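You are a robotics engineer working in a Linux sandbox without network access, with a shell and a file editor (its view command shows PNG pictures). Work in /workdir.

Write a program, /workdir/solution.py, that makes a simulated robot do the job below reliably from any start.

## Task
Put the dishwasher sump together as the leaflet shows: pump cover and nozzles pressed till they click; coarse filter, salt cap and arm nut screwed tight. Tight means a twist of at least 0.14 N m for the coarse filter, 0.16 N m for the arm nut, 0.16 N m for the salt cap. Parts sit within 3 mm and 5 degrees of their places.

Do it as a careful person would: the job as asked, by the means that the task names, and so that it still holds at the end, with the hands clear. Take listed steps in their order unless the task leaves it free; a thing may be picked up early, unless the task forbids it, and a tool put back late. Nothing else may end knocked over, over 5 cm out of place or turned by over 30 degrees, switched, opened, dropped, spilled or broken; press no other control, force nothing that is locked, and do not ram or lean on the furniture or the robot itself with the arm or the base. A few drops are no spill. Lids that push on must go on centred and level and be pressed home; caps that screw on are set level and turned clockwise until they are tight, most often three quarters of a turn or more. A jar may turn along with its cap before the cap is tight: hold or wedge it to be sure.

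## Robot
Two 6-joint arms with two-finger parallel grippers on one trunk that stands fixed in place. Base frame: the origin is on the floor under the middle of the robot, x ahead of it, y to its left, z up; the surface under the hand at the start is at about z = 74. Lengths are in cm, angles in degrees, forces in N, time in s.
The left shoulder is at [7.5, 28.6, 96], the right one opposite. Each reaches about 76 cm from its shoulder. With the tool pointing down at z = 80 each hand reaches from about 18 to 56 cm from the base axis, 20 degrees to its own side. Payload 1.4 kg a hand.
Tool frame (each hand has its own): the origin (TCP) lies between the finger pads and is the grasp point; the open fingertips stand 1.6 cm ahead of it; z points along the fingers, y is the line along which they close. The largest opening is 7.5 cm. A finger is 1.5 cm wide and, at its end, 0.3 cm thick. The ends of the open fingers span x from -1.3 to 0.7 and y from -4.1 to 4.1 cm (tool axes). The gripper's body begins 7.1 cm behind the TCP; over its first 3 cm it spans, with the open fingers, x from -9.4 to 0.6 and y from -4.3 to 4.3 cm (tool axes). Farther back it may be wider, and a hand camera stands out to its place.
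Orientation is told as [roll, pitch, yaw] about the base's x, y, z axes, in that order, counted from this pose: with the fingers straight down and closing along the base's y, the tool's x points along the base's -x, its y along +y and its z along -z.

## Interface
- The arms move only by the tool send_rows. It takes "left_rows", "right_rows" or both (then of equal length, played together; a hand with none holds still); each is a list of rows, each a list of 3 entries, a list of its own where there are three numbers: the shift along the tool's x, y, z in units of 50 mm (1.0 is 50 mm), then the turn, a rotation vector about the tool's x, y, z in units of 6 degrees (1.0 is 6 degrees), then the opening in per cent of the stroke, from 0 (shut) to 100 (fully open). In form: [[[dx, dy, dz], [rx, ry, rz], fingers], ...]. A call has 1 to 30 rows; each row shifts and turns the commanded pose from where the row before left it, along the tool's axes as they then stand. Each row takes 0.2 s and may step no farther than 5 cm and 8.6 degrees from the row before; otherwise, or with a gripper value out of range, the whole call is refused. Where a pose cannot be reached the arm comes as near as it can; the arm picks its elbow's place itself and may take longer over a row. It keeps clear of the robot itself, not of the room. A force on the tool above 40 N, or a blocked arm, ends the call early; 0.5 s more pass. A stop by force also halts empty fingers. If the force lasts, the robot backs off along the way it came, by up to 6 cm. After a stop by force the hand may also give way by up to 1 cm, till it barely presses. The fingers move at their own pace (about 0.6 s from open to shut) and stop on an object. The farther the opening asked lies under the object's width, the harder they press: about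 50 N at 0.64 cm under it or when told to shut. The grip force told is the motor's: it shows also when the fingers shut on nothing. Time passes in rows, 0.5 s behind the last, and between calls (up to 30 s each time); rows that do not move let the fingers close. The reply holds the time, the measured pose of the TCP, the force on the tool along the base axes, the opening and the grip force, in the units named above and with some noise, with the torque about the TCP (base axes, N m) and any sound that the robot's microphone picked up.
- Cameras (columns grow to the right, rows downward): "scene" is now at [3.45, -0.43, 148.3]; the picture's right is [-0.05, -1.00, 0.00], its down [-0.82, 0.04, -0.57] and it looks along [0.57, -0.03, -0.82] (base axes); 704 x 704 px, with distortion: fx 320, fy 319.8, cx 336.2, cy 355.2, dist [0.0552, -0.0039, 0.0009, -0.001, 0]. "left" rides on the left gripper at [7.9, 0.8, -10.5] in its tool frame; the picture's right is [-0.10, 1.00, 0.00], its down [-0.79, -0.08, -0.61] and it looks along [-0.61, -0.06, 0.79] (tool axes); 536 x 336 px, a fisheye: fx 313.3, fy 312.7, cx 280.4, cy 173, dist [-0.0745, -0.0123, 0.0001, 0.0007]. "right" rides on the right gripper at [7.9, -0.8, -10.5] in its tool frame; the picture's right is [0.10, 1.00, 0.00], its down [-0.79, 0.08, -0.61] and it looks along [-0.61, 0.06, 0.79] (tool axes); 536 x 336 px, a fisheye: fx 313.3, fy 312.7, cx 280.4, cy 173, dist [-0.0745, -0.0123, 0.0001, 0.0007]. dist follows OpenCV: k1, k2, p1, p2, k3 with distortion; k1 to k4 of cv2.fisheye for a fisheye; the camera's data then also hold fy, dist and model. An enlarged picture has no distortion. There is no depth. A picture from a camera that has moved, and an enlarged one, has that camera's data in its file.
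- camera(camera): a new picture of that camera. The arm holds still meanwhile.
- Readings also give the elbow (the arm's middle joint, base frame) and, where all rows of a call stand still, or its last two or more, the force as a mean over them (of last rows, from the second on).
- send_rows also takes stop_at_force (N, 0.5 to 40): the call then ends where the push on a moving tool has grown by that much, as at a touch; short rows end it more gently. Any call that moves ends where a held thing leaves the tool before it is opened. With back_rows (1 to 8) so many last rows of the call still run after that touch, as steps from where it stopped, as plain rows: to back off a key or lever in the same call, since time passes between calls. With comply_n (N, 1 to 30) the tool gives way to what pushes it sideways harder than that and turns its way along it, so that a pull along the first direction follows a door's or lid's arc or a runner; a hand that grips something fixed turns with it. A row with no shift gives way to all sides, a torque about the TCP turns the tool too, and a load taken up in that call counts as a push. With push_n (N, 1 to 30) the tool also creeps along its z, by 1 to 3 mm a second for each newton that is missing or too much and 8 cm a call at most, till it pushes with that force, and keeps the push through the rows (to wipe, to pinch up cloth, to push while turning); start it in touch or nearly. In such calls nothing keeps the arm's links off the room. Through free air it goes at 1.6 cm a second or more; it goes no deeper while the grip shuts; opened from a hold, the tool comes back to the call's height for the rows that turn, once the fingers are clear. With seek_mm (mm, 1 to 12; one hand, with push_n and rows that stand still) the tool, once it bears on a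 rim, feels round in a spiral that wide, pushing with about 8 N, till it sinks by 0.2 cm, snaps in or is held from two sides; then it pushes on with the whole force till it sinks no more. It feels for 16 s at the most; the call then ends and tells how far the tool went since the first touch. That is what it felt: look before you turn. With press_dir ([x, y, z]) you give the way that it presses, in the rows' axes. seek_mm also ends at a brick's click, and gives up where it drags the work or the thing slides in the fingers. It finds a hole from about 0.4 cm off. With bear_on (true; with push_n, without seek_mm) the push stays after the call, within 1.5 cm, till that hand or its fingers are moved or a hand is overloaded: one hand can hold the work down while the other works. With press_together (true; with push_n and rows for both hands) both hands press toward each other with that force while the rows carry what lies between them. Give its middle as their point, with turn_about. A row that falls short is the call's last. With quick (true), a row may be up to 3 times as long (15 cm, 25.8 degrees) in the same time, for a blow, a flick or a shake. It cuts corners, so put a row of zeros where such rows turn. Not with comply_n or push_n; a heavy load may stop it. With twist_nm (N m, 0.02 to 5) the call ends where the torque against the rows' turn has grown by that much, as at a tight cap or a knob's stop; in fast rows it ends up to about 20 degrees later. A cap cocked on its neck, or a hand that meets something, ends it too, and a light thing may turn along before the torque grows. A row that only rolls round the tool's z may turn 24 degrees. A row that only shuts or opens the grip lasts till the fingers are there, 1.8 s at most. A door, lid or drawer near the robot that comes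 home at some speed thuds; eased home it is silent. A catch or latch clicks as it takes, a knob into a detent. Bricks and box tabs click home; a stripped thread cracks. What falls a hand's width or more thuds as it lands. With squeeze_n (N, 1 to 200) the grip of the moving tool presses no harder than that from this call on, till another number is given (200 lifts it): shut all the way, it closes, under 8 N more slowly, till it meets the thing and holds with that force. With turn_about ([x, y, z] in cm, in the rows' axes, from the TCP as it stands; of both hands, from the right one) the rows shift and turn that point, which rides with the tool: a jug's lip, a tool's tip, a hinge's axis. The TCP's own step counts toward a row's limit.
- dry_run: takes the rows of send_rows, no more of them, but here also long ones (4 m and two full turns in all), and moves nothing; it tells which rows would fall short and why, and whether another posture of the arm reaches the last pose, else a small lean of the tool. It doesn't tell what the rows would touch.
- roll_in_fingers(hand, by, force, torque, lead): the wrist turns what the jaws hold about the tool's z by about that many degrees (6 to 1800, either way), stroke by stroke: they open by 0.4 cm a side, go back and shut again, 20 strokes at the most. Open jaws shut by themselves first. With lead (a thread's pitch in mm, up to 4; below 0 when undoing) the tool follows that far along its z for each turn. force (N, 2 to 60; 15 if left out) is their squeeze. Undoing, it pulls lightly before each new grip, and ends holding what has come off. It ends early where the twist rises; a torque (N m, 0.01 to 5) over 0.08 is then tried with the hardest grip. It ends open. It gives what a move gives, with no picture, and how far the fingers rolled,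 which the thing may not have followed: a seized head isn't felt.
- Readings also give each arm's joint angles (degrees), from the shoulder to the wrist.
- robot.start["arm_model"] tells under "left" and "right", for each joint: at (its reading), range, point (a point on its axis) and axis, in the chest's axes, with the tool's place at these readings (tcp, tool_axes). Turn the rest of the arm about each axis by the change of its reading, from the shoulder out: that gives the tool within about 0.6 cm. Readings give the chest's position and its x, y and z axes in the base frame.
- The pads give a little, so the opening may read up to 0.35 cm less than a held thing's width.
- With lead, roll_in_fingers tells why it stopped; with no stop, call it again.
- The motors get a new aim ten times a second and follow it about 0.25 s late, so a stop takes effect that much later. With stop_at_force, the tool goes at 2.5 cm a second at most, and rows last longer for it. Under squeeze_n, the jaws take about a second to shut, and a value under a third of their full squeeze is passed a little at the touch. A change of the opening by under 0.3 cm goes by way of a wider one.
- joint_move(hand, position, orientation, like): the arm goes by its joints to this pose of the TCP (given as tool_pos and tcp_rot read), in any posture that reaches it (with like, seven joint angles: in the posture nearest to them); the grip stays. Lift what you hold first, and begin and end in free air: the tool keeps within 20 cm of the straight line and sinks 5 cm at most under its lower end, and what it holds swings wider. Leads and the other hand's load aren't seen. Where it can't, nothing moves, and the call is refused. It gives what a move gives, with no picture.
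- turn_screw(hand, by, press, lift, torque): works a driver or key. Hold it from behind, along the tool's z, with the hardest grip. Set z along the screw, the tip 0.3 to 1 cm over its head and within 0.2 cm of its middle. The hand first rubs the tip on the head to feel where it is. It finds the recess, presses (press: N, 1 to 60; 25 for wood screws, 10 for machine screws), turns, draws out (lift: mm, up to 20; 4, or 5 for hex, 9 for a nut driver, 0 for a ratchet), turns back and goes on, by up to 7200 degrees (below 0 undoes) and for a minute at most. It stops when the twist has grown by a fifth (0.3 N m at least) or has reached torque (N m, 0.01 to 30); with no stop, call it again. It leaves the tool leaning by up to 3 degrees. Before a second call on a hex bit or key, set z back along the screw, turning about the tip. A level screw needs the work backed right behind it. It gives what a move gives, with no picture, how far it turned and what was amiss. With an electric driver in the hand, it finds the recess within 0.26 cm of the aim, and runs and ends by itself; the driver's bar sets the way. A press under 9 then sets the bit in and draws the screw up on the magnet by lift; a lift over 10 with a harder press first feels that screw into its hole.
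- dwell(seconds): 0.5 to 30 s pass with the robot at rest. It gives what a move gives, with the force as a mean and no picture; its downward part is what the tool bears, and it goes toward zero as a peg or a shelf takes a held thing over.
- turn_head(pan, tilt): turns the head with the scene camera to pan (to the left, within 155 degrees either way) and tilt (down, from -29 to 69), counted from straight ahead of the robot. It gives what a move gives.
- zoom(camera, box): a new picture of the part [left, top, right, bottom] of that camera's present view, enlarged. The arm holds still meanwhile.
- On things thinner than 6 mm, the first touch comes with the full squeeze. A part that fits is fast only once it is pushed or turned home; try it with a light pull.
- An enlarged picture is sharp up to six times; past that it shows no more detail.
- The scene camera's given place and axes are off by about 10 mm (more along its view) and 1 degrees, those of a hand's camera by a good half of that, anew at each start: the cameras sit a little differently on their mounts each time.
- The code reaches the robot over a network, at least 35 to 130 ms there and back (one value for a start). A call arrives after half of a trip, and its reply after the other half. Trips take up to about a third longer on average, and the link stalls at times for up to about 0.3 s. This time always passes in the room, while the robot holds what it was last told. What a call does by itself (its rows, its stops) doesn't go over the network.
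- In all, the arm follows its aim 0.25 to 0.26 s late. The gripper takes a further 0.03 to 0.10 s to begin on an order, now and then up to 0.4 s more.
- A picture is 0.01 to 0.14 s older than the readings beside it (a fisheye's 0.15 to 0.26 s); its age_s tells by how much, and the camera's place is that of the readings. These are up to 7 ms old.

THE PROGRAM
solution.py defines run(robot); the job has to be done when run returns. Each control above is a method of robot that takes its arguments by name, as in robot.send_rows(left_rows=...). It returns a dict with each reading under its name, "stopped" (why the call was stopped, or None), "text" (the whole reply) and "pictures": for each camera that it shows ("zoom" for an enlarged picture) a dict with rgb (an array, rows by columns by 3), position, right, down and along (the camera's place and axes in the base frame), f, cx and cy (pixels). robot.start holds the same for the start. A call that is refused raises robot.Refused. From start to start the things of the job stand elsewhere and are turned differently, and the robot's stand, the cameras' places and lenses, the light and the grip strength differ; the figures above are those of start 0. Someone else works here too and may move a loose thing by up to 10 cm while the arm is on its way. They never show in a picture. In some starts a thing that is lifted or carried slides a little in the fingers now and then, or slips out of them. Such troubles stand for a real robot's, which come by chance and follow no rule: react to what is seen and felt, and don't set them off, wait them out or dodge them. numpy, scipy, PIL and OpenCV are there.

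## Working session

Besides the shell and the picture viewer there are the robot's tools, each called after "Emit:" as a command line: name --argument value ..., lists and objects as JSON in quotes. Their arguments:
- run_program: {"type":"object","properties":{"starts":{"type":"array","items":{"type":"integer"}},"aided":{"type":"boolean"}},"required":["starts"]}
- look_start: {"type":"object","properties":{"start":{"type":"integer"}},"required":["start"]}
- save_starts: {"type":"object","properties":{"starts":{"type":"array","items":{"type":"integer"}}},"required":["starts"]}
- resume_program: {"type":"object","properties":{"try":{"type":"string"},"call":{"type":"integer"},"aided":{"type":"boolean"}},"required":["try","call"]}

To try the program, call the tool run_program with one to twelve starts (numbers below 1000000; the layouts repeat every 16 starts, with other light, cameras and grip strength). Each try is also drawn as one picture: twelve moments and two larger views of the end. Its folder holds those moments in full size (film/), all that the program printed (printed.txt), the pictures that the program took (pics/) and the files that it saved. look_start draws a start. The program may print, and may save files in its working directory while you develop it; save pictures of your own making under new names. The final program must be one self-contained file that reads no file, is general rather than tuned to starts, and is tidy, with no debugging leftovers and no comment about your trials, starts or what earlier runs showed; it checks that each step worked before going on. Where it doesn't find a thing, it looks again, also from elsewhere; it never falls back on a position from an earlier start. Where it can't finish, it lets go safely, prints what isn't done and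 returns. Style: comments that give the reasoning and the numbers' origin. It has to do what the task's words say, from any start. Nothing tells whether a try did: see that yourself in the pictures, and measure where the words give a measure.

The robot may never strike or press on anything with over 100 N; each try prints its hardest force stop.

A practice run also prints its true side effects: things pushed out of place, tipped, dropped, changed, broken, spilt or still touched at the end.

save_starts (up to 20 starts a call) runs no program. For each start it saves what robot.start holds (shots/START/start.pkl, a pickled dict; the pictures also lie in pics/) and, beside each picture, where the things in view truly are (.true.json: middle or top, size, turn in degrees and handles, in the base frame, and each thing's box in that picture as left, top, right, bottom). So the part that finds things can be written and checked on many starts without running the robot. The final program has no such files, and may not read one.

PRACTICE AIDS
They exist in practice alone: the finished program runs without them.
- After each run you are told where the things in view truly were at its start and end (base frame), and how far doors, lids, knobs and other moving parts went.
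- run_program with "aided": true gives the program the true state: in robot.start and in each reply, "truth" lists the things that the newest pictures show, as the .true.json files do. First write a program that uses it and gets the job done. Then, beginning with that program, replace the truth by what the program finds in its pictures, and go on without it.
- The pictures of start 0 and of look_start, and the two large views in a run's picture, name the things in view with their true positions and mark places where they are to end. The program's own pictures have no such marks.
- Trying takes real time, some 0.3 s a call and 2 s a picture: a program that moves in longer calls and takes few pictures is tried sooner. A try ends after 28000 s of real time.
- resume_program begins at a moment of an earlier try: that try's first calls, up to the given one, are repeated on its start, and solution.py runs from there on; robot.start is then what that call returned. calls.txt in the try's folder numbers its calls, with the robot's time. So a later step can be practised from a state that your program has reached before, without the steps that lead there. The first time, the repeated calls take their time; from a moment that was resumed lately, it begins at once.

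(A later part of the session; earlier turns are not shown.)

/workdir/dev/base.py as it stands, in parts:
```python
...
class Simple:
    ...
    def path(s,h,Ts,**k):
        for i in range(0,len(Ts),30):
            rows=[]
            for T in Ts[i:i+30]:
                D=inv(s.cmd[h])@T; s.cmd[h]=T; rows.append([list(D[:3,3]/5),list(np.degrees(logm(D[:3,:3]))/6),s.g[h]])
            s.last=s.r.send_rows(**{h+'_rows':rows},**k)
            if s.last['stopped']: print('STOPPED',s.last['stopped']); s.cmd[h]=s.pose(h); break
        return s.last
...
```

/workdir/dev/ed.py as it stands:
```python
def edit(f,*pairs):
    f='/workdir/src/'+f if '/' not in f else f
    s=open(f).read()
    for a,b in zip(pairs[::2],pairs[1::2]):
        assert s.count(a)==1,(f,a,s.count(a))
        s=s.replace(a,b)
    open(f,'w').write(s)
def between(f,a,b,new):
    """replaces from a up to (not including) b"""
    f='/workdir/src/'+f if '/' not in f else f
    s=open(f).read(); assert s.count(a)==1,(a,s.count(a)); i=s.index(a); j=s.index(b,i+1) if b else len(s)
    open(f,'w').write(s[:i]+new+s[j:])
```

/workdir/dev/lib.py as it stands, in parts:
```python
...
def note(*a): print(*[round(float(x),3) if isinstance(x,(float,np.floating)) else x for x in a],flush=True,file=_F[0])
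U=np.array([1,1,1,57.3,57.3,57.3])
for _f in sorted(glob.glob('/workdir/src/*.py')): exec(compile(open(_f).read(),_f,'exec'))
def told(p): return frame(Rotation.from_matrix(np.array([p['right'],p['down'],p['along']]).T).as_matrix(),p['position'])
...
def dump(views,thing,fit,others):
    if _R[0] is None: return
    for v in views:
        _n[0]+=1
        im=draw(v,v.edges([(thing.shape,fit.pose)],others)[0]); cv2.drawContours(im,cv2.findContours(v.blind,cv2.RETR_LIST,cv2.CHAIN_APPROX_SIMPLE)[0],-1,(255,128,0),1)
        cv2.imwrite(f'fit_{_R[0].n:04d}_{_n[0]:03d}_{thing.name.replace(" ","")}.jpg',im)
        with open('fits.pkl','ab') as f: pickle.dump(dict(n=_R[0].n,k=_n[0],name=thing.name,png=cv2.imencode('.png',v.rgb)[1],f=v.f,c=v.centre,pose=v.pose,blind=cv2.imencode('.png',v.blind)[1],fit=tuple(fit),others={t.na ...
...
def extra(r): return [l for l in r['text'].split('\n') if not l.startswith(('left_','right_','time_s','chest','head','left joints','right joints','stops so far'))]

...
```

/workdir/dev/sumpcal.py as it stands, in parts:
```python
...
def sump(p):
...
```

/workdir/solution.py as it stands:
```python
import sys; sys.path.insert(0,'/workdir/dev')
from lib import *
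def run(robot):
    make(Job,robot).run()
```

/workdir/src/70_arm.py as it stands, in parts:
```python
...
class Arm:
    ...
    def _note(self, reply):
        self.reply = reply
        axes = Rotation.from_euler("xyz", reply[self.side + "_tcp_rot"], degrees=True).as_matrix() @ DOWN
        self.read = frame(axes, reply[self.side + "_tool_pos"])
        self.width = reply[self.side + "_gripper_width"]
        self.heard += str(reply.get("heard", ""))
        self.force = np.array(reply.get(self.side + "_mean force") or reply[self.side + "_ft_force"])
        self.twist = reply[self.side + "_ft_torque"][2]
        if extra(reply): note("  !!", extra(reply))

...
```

```bash
cd /workdir && cat src/95_job.py; cat tmp/p.py tmp/fake.py
```

```text
# ----------------------------------------------------------------------------------------------
# Fitting the parts.
# ----------------------------------------------------------------------------------------------
# The task asks for 0.14 and 0.16 N m. The joints' friction blurs the reading by up to 0.1 N m,
# and the threads bear more than the fingers can pass on, so about twice that is safe both ways.
TIGHT = 0.3
ATTEMPTS = 6
# Where to aim, time after time, when a part comes down on a rim. The chamfers catch about 0.15 cm.
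ASIDE = 0.15 * np.array([(0, 0, 0), (0, 0, 0), (1, 0, 0), (-1, 0, 0), (0, 1, 0), (0, -1, 0), (0, 0, 0)])


class Job(Hands):
    def seat_of(self, step, like=None):
        """Where the step's part belongs; of the turns that look the same, the one nearest to like."""
        mate, period = self.things[step.mate].pose, self.things[step.part].period
        seat = upright(*apply(mate, step.place), yaw_of(mate))
        if like is None:
            return seat
        astray = wrapped(yaw_of(like) - yaw_of(seat), period) if period and not step.thread else 0
        return upright(*seat[:3, 3], yaw_of(like) - astray)

    def pressed_seat(self, step, like):
        """The nozzle arm has play: it tips by 3.3 degrees under a nozzle, which has to lean with it."""
        seat, mate = self.seat_of(step, like), self.things[step.mate]
        lean = 3.3 * DEG * (mate is self.bar) * unit(np.cross(UP, seat[:3, 3] - mate.centre))
        return nudged(seat, np.r_[0, 0, 0, lean])

    def align(self, arm, step):
        """Looks afresh at the load and at what it goes on to. Gives the seat."""
        view = self.sight_load(arm)
        slide = offset(inv(arm.hold), arm.grasp)
        if norm(slide[:3]) > 0.9 or slide[2] < -0.35 or norm(slide[3:5]) > 12 * DEG:
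            raise Mishap(f"the {step.part} has slid too far in the fingers")
        if step.mate == self.bar.name:
            self.sight_bar(arm, view)
        elif not self.sight_sump(arm, view):
            raise Mishap("the sump is not seen past the fingers")
        return self.pressed_seat(step, arm.held)

    def bear(self, arm, seat, push, circle=0.0):
        """Presses the load down, sliding it once round a small circle. Gives the height it got to."""
        here = shifted(seat, UP * (arm.held[2, 3] - seat[2, 3]))
        way = [shifted(here, turned(angle) @ (circle, 0, 0)) for angle in np.arange(9 if circle else 0) * 60 * DEG]
        arm.move(*[pose @ inv(arm.hold) for pose in (here, *way, here)], push=push, stride=0.3, rest=1)
        note("   bear", push, offset(arm.held, seat) * U, arm.force)
        return arm.held[2, 3] - seat[2, 3]

    def passes(self, arm, seat, gate):
        """Whether the load drops past a rim, by itself or after a light rub.

        A rim under 0.5 cm high is lost in the doubt of the readings, and is left to the last look."""
        return (arm.held[2, 3] - seat[2, 3] < gate - 0.3 or self.sink(arm, seat, max(gate - 0.6, -0.1)) < gate - 0.3
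                or self.bear(arm, seat, 2.5, 0.2) < max(gate - 0.3, 0.5))

    def clicks(self, arm, seat):
        """Presses ever harder until the click is heard; these catches give at 4 to 12 N."""
        for push in (3, 6, 9, 12, 15, 18):
            if "snap" in arm.heard or "click" in arm.heard or norm((arm.held - seat)[:2, 3]) > 0.6:
                break
            arm.make_up(seat[:3, 3], 0.6, 0, 0.5)
            self.bear(arm, seat, push, 0.15 if push == 3 else 0)
        return "snap" in arm.heard or "click" in arm.heard

    def swing(self, arm, axis, angle, pace=5 * DEG, **options):
        """Turns the load about an upright axis by pace a row. Gives whether a twist ended that."""
        held = arm.held
        angles = np.linspace(0, angle, int(abs(angle) / pace) + 2)[1:]
        return arm.move(*[upright(*axis[:2], held[2, 3], yaw_of(held) + part) @ inv(arm.hold) for part in angles],
                        **options)

    def catches(self, arm, seat, step):
        """Starts a thread with a first stroke under light pressure, and tries it with a light pull."""
        if self.bear(arm, seat, 3, 0.15) > step.gates[-1] - 0.1:
            return False
        for _ in range(3):
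            arm.make_up(seat[:3, 3], 0.5, 0, 0.5)
            if self.swing(arm, seat[:3, 3], -FIRST_STROKE / 3, 2 * DEG, push=4, twist_nm=TIGHT):
                self.swing(arm, seat[:3, 3], wrapped(yaw_of(seat) - yaw_of(arm.held)) + 5 * DEG)    # cocked
                return False
            note("   start", offset(arm.held, seat) * U, arm.twist)
        low = arm.held[2, 3] - seat[2, 3]
        arm.lag[2] = 0
        return self.bear(arm, self.seat_of(step, arm.held), -4) < low + 0.45

    def lower(self, arm, seat, step):
        """Takes the load down past each rim in turn, and at the last one gets it to click or catch."""
        self.travel(arm, shifted(seat, UP * (step.gates[0] + 2.6)) @ inv(arm.hold))
        seat, arm.heard = self.align(arm, step), ""
        for gate in step.gates:
            for aside in ASIDE:
                # In stages and always downward, so that the joints' friction keeps to one side.
                for above, turn in ((1.5, 0.8), (0.85, 0.5)):
                    if arm.held[2, 3] - seat[2, 3] > gate + above + 0.2:
                        self.sink(arm, seat, gate + above, turn)
                seat = frame(seat, self.align(arm, step)[:3, 3])
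                target = shifted(seat, aside)
                for above in (0.5, 0.25):
                    self.sink(arm, target, gate + above)
                if norm((arm.held - target)[:2, 3]) > 0.1:
                    self.sink(arm, target, gate + 0.1)
                self.sink(arm, target, max(gate - 0.5, 0))
                if gate == step.gates[-1] and (step.clicks or step.thread):
                    arm.load.fast = self.clicks(arm, target) if step.clicks else self.catches(arm, target, step)
                    if arm.load.fast:
                        break
                elif self.passes(arm, target, gate):
                    break
                note("  BLOCKED", gate, aside)
                arm.lag = np.zeros(6)
                arm.move(shifted(arm.pose, UP * 1.2), shifted(seat, UP * (gate + 1.8)) @ inv(arm.hold), stride=1.0)
            else:
                raise Mishap(f"the {step.part} does not go on")

    def regrip(self, arm, thing, pitch, start, look):
        """Lets go of a part on its thread, swings back to the yaw start and takes it again."""
        arm.release()
        grip, yaw = thing.grips[0], start - yaw_of(thing.pose)
        if thing.period:    # a rib is taken by its ends and by its sides in turn
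            quarters = np.floor((yaw + 3 * DEG) / (np.pi / 2))
            arm.opening = grip.width + 3 * PLAY
            grip, yaw = thing.grips[0 if quarters % 2 else 1], quarters * np.pi / 2
            arm.play([arm.aim])
        back = wrapped(arm.yaw - yaw_of(thing.pose) - yaw)
        way = [thing.pose @ grasp(grip, pitch, yaw + part) for part in np.linspace(back, 0, int(abs(back) / 0.12) + 2)]
        arm.move(*[shifted(pose, UP * 0.2) for pose in way])
        if look:
            self.sight_placed(arm, thing, doubt(0.05, 0.15, 0.3, 3))
            thing.pose = upright(*thing.pose[:3, 3], yaw_of(thing.pose))
        goal = thing.pose @ grasp(grip, pitch, yaw)
        for _ in range(3):
            arm.make_up(thing.centre, turn=0.7)
            arm.move(goal, stride=0.3)
            if np.abs(offset(arm.pose, goal)[:3]).max() < 0.18:
                break
        arm.shut(goal)
        note("  regrip", _, offset(arm.pose, goal) * U, arm.width, thing.pose[2, 3])
        if abs(arm.width - grip.width) > 0.4:
            raise Mishap(f"the fingers missed the {thing.name}")
        thing.pose = upright(*thing.pose[:3, 3], arm.yaw - yaw)
        arm.load, arm.hold = thing, inv(arm.pose) @ thing.pose

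    def screw(self, arm, step):
        """Stroke by stroke, until a fresh grip can turn the part no further with the twist TIGHT."""
        thing, seat = arm.load, self.seat_of(step)
        thing.pose = upright(*seat[:2, 3], np.clip(arm.held[2, 3], seat[2, 3], seat[2, 3] + step.thread), yaw_of(arm.held))
        pitch, start = stroke_for(arm, thing, self.models(thing))
        note("SCREW", pitch / DEG, start / DEG)
        tight = False
        for count in range(round(2 * step.thread / step.lead * 2 * np.pi / STROKE) + 3):
            self.regrip(arm, thing, pitch, start, look=count % 6 == 0)    # which keeps its height known
            angle = -25 * DEG if tight else wrapped(start - STROKE - arm.yaw)
            stopped = self.swing(arm, seat[:3, 3], angle, (1.5 if tight else 5) * DEG, twist_nm=TIGHT, squeeze_n=45)
            gone = wrapped(yaw_of(thing.pose) - yaw_of(arm.held))
            note("  stroke", gone / DEG, arm.twist, arm.force, arm.width, truth(arm.reply, thing))
            height = max(thing.pose[2, 3] - step.lead * gone / (2 * np.pi), seat[2, 3])
            thing.pose = upright(*seat[:2, 3], height, yaw_of(arm.held))
            if tight and stopped:
                return
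            tight = stopped
        raise Mishap(f"the {thing.name} does not get tight")

    def misfit(self, step):
        """By how much the part is off its seat, as a share of the 3 mm and 5 degrees allowed."""
        pose = self.things[step.part].pose
        seat, middle = self.seat_of(step, pose), self.things[step.part].shape.middle
        shift = apply(pose, middle) - apply(seat, middle)
        turn = norm(offset(pose, seat)[3:]) if step.part != "valve ball" else 0
        note("SEATED", step.part, shift, offset(pose, seat)[3:] / DEG, truth(self.robot.last, self.things[step.part]))
        return max(norm(shift[:2]) / 0.3, abs(shift[2]) / 0.3, turn / (5 * DEG))

    def check(self, arm, step):
        """Looks, if need be from two places, whether the part sits as it should."""
        thing, seen = self.things[step.part], False
        for again in (False, True):
            if again:
                self.travel(arm, nudged(arm.pose, np.r_[turned(arm.yaw) @ (-1, 0, 2), 0, 0, 0]))
            if step.mate == self.bar.name:
                self.sight_bar(arm)
            if self.sight_placed(arm, thing, doubt(0.2, 0.3, 1.5, 3)):
                seen = True
                if self.misfit(step) < 1:
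                    return
        raise Mishap(f"the {thing.name} does not sit right" if seen else f"the {thing.name} is not seen on its seat")

    def straighten(self):
        """Turns the nozzle arm along the sump, as the leaflet shows it."""
        bar, arm = self.bar, self.arms["right"]
        step = next(step for step in STEPS if step.part == bar.name)
        grips = [Grip(2.45, 0.4, RIB_SIDES, side * (INNER_HOLE + OUTER_HOLE) / 2) for side in (-1, 1)]
        for _ in range(5):
            self.take_turn(arm)
            yaw = arm.bearing(bar.centre)
            self.travel(arm, frame(leaning(yaw, 22 * DEG), bar.centre + turned(yaw) @ (-4, 0, 9)))
            self.sight_bar(arm)
            seat = self.seat_of(step, bar.pose)
            angle = wrapped(yaw_of(seat) - yaw_of(bar.pose))
            note("STRAIGHT", angle / DEG)
            if abs(angle) < 2.5 * DEG:
                return
            plan = planned(self.arms.values(), bar, bar.pose, self.models(bar), grips=grips)
            self.take_hold(plan, bar)
            for _ in range(2):
                plan.arm.make_up(plan.arm.pose[:3, 3], height=0)
                self.swing(plan.arm, seat[:3, 3], np.clip(wrapped(yaw_of(seat) - yaw_of(plan.arm.held)), -0.2, 0.2), DEG)
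            self.let_go(plan.arm)
            bar.tried = ()
        raise Mishap("the nozzle arm does not lie along the sump")

    def bring(self, step):
        """Gets the part into a hand that can seat it. Gives that arm and the seat, turned to suit it."""
        thing = self.things[step.part]
        self.look_round(thing)
        for _ in range(5):
            plan, taken, place = self.next_move(thing, shifted(self.seat_of(step), UP * step.thread), step.thread > 0)
            self.pick(plan, taken)
            if place is None:
                return plan.arm, self.seat_of(step, plan.seat)
            self.put_down(plan.arm, place)
            taken.tried = ()
        raise Mishap(f"the {thing.name} cannot be taken so that it can be seated")

    def fit(self, step):
        thing = self.things[step.part]
        if thing.fast:
            plan = planned(self.arms.values(), thing, thing.pose, self.models(thing))
            arm = plan.arm
            self.take_hold(plan, thing)
            if step.clicks:
                self.bear(arm, self.pressed_seat(step, thing.pose), 9)
        else:
            arm, seat = self.bring(step)
            self.lower(arm, seat, step)
        if step.thread:
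            self.screw(arm, step)
        elif not step.clicks:
            self.land(arm, self.seat_of(step, arm.held))
        self.let_go(arm)
        thing.pose = self.seat_of(step, thing.pose)
        self.check(arm, step)
        self.loose.remove(thing)

    def look_round(self, wanted):
        for arm in self.arms.values():
            self.park(arm)
        self.survey()
        if wanted.pose is None:
            raise Mishap(f"the {wanted.name} is not to be seen")

    def clear_hands(self):
        """Leaves both hands empty and parked; what one still carries is put down on the mat."""
        for arm in self.arms.values():
            if arm.load and not arm.load.fast and arm.width > 0.2:
                self.lift(arm, 3)
                with contextlib.suppress(Mishap):
                    self.sight_load(arm)
                place = self.free_place(arm, arm.load, inv(arm.hold), arm.width)[1]
                if place is not None:
                    self.put_down(arm, place)
            if arm.opening == 0:
                if arm.load and not arm.load.fast:
                    arm.load.pose = None
                arm.release()
            self.park(arm)

    def begin(self):
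        for arm in self.arms.values():
            self.park(arm)
            arm.find_mount()
        self.find_sump()

    def persist(self, task):
        """Whether the task worked, at once or with cleared hands and a fresh look."""
        for attempt in range(ATTEMPTS):
            try:
                if attempt:
                    self.clear_hands()
                task()
                return True
            except (Mishap, self.robot.Refused) as trouble:
                print(f"Setback: {trouble}.")
                note("MISHAP", trouble, self.robot.n)
        return False

    def run(self):
        tasks = [("finding the sump", self.begin)]
        for step in STEPS:
            if step.mate != "sump":
                tasks.append(("", self.straighten))
            tasks.append((step.part, functools.partial(self.fit, step)))
        tasks.append(("laying the nozzle arm along the sump", self.straighten))
        tasks = tasks[-getattr(self, "left", 99):]    #dev
        while tasks and self.persist(tasks[0][1]):
            del tasks[0]
            self.left = len(tasks); checkpoint(self, tasks[0][0] if tasks else "end")    #dev
        self.persist(self.clear_hands)
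        print("Not done: " + ", ".join(name for name, _ in tasks if name) if tasks else "The sump is put together.")


def run(robot):
    Job(robot).run()
import sys; sys.path.insert(0,'/workdir/dev')
from lib import *
import lib
lib._F[0]=open('/dev/null','w')
def layout(i):
    R=type('R',(),dict(start=pickle.load(open(f'/workdir/shots/{i}/start.pkl','rb')))); J=Job(R); seen={}
    for f in glob.glob(f'/workdir/shots/{i}/pics/*.true.json'):
        d=json.load(open(f)); d=d if isinstance(d,list) else d.get('things',d)
        for t in d: seen[t['name'],tuple(t['centre'])]=t
    for t in seen.values():
        for k in J.things.values():
            if k.name.rstrip(' 12')==t['name'] and k.pose is None:
                k.pose=upright(*t['centre'][:2],t['foot_top_z'][0],t['yaw']*DEG)@upright(*((.5,-.5,0) if k.name=='flat sieve' else (0,0,0))); break
    J.sump.pose=upright(48.98,-7.23,74,-np.pi/2)
    if i<12:
        P=pickle.load(open(f'/workdir/tmp/lay{i}.pkl','rb'))
        for n,k in J.things.items():
            if n in P and (k.pose is None or 'nozzle ' in n): k.pose=J.sump.pose@inv(P['sump'])@P[n]
    return J
if __name__=='__main__':
  for i in map(int,sys.argv[1:]):
    J=layout(i); t=time.time(); o=[]
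    for s in STEPS:
        k=J.things[s.part]; tag=s.part.split()[-1][:3] if s.mate=='sump' and 'filter' not in s.part else s.part[:3]
        if k.pose is None: o.append(tag+':?')
        else:
          for r in range(4):
            try: p,w,place=J.next_move(k,shifted(J.seat_of(s),UP*s.thread),s.thread>0)
            except Mishap as e: o.append(tag+':NONE'); break
            o.append(f"{tag}:{'' if place is None else 'F' if w is k else 'B('+w.name+')'}{p.arm.side[0]}{p.cost:.0f}/{np.arccos(-p.grasp[2,2])/DEG:.0f}")
            if place is None: break
            w.pose=place
        k.pose=J.seat_of(s); J.loose.remove(k)
        if s.thread and i<2: o.append(str(np.round(np.array(stroke_for(p.arm,k,J.models(k)))/DEG)))
    print(i,*o,round(time.time()-t,1),flush=True)
    if i==0:
        bar=J.things['nozzle arm']; P=bar.pose
        for y in (-80,-40,-20,-5,5,20,40):
            p=planned(J.arms.values(),bar,P@upright(0,0,0,y*DEG),J.models(bar),grips=[Grip(2.45,.4,RIB_SIDES,s*6.55) for s in(-1,1)]); print(y,round(p.cost,1),p.arm and p.arm.side,end='; ')
import sys; sys.path.insert(0,'/workdir/dev'); sys.path.insert(0,'/workdir/tmp')
from p import *
lib._F[0]=open('/workdir/tmp/fake.txt','w')
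class Fake:
    class Refused(Exception): pass
    def __init__(s,J):
        s.J=J; s.start=J.robot.start; s.r=dict(s.start); s.P={h:a.read for h,a in J.arms.items()}; s.n=0; s.turn=collections.Counter(); s.t=0; s.pics=0; s.last=s.r
    def send_rows(s,twist_nm=None,squeeze_n=None,**k):
        (h,rows),=k.items(); h=h[:-5]; a=s.J.arms[h]; r=s.r; r.update(stopped=None,text='',heard=''); s.n+=1; s.t+=.2*len(rows)+.6; assert 0<len(rows)<31; json.dumps(rows)
        st=a.load and next(x for x in STEPS if x.part==a.load.name)
        for d,w,g in rows:
            assert norm(d)<=1 and norm(w)*6<=8.6 and 0<=g<=100,(d,w,g)
            s.P[h]=s.P[h]@frame(rotation(np.array(w)*6*DEG),np.array(d)*5)
            if twist_nm:
                s.turn[st.part]+=norm(w)*6
                if s.turn[st.part]>360*st.thread/st.lead: r['stopped']='the torque grew'; break
        P=nudged(s.P[h],-a.thrust); P=shifted(P,UP*a.thrust[2])
        if st:
            seat=s.J.seat_of(st); L=P@a.hold; z=L[2,3]-seat[2,3]-max(0,st.thread-s.turn[st.part]/360*st.lead)
            if norm((L-seat)[:2,3])<1 and (z<0 or s.turn[st.part]): P=shifted(P,-UP*z); r['heard']='snap' if z<-1 and st.clicks else ''
            elif L[2,3]<TABLE: P=shifted(P,UP*(TABLE-L[2,3]))
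        r[h+'_tool_pos']=P[:3,3]; r[h+'_tcp_rot']=Rotation.from_matrix(P[:3,:3]@DOWN).as_euler('xyz',degrees=True)
        if g>0: r[h+'_gripper_width']=g*.075
        elif squeeze_n==22:
            f=sys._getframe(3).f_locals; r[h+'_gripper_width']=(f.get('plan') or f.get('grip')).width-.1
        return dict(r)
    def joint_move(s,hand,position,orientation,like): s.P[hand]=frame(rot(orientation),position); return dict(s.r,stopped=None)
    def camera(s,camera): return s.r
class V: 
    def __init__(s): s.pose=np.eye(4)
def look(s,p): s.robot.pics+=1; return V()
Arm.look=look; lib.fitted=lambda views,parts,guess,prior,others=(),tries=3: Fit(guess,.9,doubt(.02,.02,.1,.1),100); lib.checkpoint=lambda J,t: note('CK',t,J.robot.t,J.robot.n,J.robot.pics)
Job.begin=lambda s:None; Job.survey=lambda s,*a:None
for i in map(int,sys.argv[1:]):
    J=layout(i); R=J.robot=Fake(J)
    for a in J.arms.values(): a.robot=R
    J.run(); print(i,R.t,R.n,R.pics)
```

```bash
cd /workdir && sed -i 's/sys._getframe(3)/sys._getframe(4)/' tmp/fake.py && (time python tmp/p.py 0 5 10) 2>&1 | tail -12; (time python tmp/fake.py 5 15) 2>&1 | tail
```

```text
0 bal:r5/21 imp:r2/27 cov:l2/27 sie:l3/27 fin:l3/33 coa:Fl6/45 coa:l2/30 [30. 10.] cap:Fr7/45 cap:r2/15 [14. 70.] rin:r4/18 arm:r2/30 nut:r2/21 [22. 70.] gre:r4/24 gre:r4/18 yel:r4/27 yel:r4/18 3.2
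-80 0.1 right; -40 0.7 right; -20 4.4 right; -5 3.1 right; 5 4.3 right; 20 6.1 left; 40 1.8 left; 5 bal:r5/21 imp:r2/27 cov:Fl11/57 cov:l2/27 sie:l2/27 fin:l2/27 coa:Fl8/51 coa:l2/30 cap:Fr7/45 cap:r2/15 rin:r4/18 arm:r2/24 nut:r2/21 gre:r4/24 gre:r4/18 yel:r4/27 yel:r4/18 5.1
10 bal:r5/21 imp:r2/27 cov:l2/30 sie:l3/27 fin:l6/36 coa:l4/36 cap:Fr14/54 cap:r2/15 rin:r4/18 arm:r1/21 nut:r2/21 gre:r4/24 gre:r4/15 yel:r6/24 yel:r4/18 4.0

real	0m13.644s
user	0m13.516s
sys	0m0.103s
The sump is put together.
5 1202.7999999999954 593 197
The sump is put together.
15 1229.5999999999958 609 202

real	0m25.244s
user	0m30.798s
sys	0m0.104s
```

```bash
cd /workdir && cat > src/00_head.txt <<'EOF'
"""Puts the dishwasher sump together in the order of its leaflet.

Every part has a small model of its edges and its colour. The scene camera finds the parts; the
hand cameras then fit the same models to close pictures of the part, of the part in the fingers,
and of the sump. The arms' readings are off by millimetres and degrees, so each sighting also
teaches the arm its error there. Parts are lowered in stages, pressed until a click is heard or
screwed until the twist stops the hand, and each is looked at on its seat before the next is taken.
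"""
import collections
import contextlib
import dataclasses
import functools
import itertools

import cv2
import numpy as np
from scipy.linalg import block_diag
from scipy.spatial.transform import Rotation

EOF
cat > dev/build.py <<'EOF'
import ast,glob,re,sys
src=open('/workdir/src/00_head.txt').read()+''.join(open(f).read() for f in sorted(glob.glob('/workdir/src/*.py')))
lines=src.split('\n'); drop=set()
def devcall(n): return isinstance(n,ast.Expr) and isinstance(n.value,ast.Call) and getattr(n.value.func,'id','') in('note','dump')
for n in ast.walk(ast.parse(src)):
    if devcall(n): drop|=set(range(n.lineno-1,n.end_lineno))
out='\n'.join(l for i,l in enumerate(lines) if i not in drop and not l.rstrip().endswith('#dev'))
out=re.sub(r'\n{4,}','\n\n\n',out).rstrip()+'\n'
tree=ast.parse(out)
for w in('note(','dump(','truth','extra(','checkpoint','#dev','open(',' U)','robot.last'):
    bad=[l for l in out.split('\n') if re.search(r'(?<![\w_])'+re.escape(w),l)]
    assert not bad,(w,bad)
names={n.id for n in ast.walk(tree) if isinstance(n,ast.Name) and isinstance(n.ctx,ast.Load)}
attrs={n.attr for n in ast.walk(tree) if isinstance(n,ast.Attribute) and isinstance(n.ctx,ast.Load)}
defs={n.name for n in ast.walk(tree) if isinstance(n,(ast.FunctionDef,ast.ClassDef))}|{n.id for n in ast.walk(tree) if isinstance(n,ast.Name) and isinstance(n.ctx,ast.Store)}|{n.attr for n in ast.walk(tree) if isinstance(n,ast.Attribute) and isinstance(n.ctx,ast.Store)}|{a.arg for n in ast.walk(tree) if isinstance(n,ast.arguments) for a in n.args+n.kwonlyargs+[x for x in(n.vararg,n.kwarg) if x]}
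import builtins
imported={(a.asname or a.name) for n in ast.walk(tree) if isinstance(n,(ast.Import,ast.ImportFrom)) for a in n.names}
print('unused',sorted((defs|imported)-names-attrs-{'_','run','__init__'})); print('undefined',sorted(names-defs-imported-set(dir(builtins))))
print('long',[(i+1,len(l)) for i,l in enumerate(out.split('\n')) if len(l)>120], len(out.split('\n')),'lines')
open(sys.argv[1] if sys.argv[1:] else '/workdir/solution.py','w').write(out)
EOF
python - <<'EOF'
import sys; sys.path.insert(0,'/workdir/dev')
from ed import *
edit('70_arm.py','''reply[self.side + "_ft_force"])
''','''reply[self.side + "_ft_force"])    #dev
''','''"_ft_torque"][2]
''','''"_ft_torque"][2]    #dev
''')
EOF
python dev/build.py && python -c "
import importlib.util as u; s=u.spec_from_file_location('s','/workdir/solution.py'); m=u.module_from_spec(s); import sys; sys.modules['s']=m; s.loader.exec_module(m); print(m.run)"; cp solution.py tmp/solution_019.py
```

```text
unused ['backdrop', 'clamps', 'ground', 'score', 'stray', 'tilt_of']
undefined ['trouble']
long [(550, 123), (551, 124), (847, 125), (873, 122), (1188, 123), (1358, 121), (1581, 123), (1636, 121)] 1730 lines
<function run at 0x7f485f6977e0>
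```

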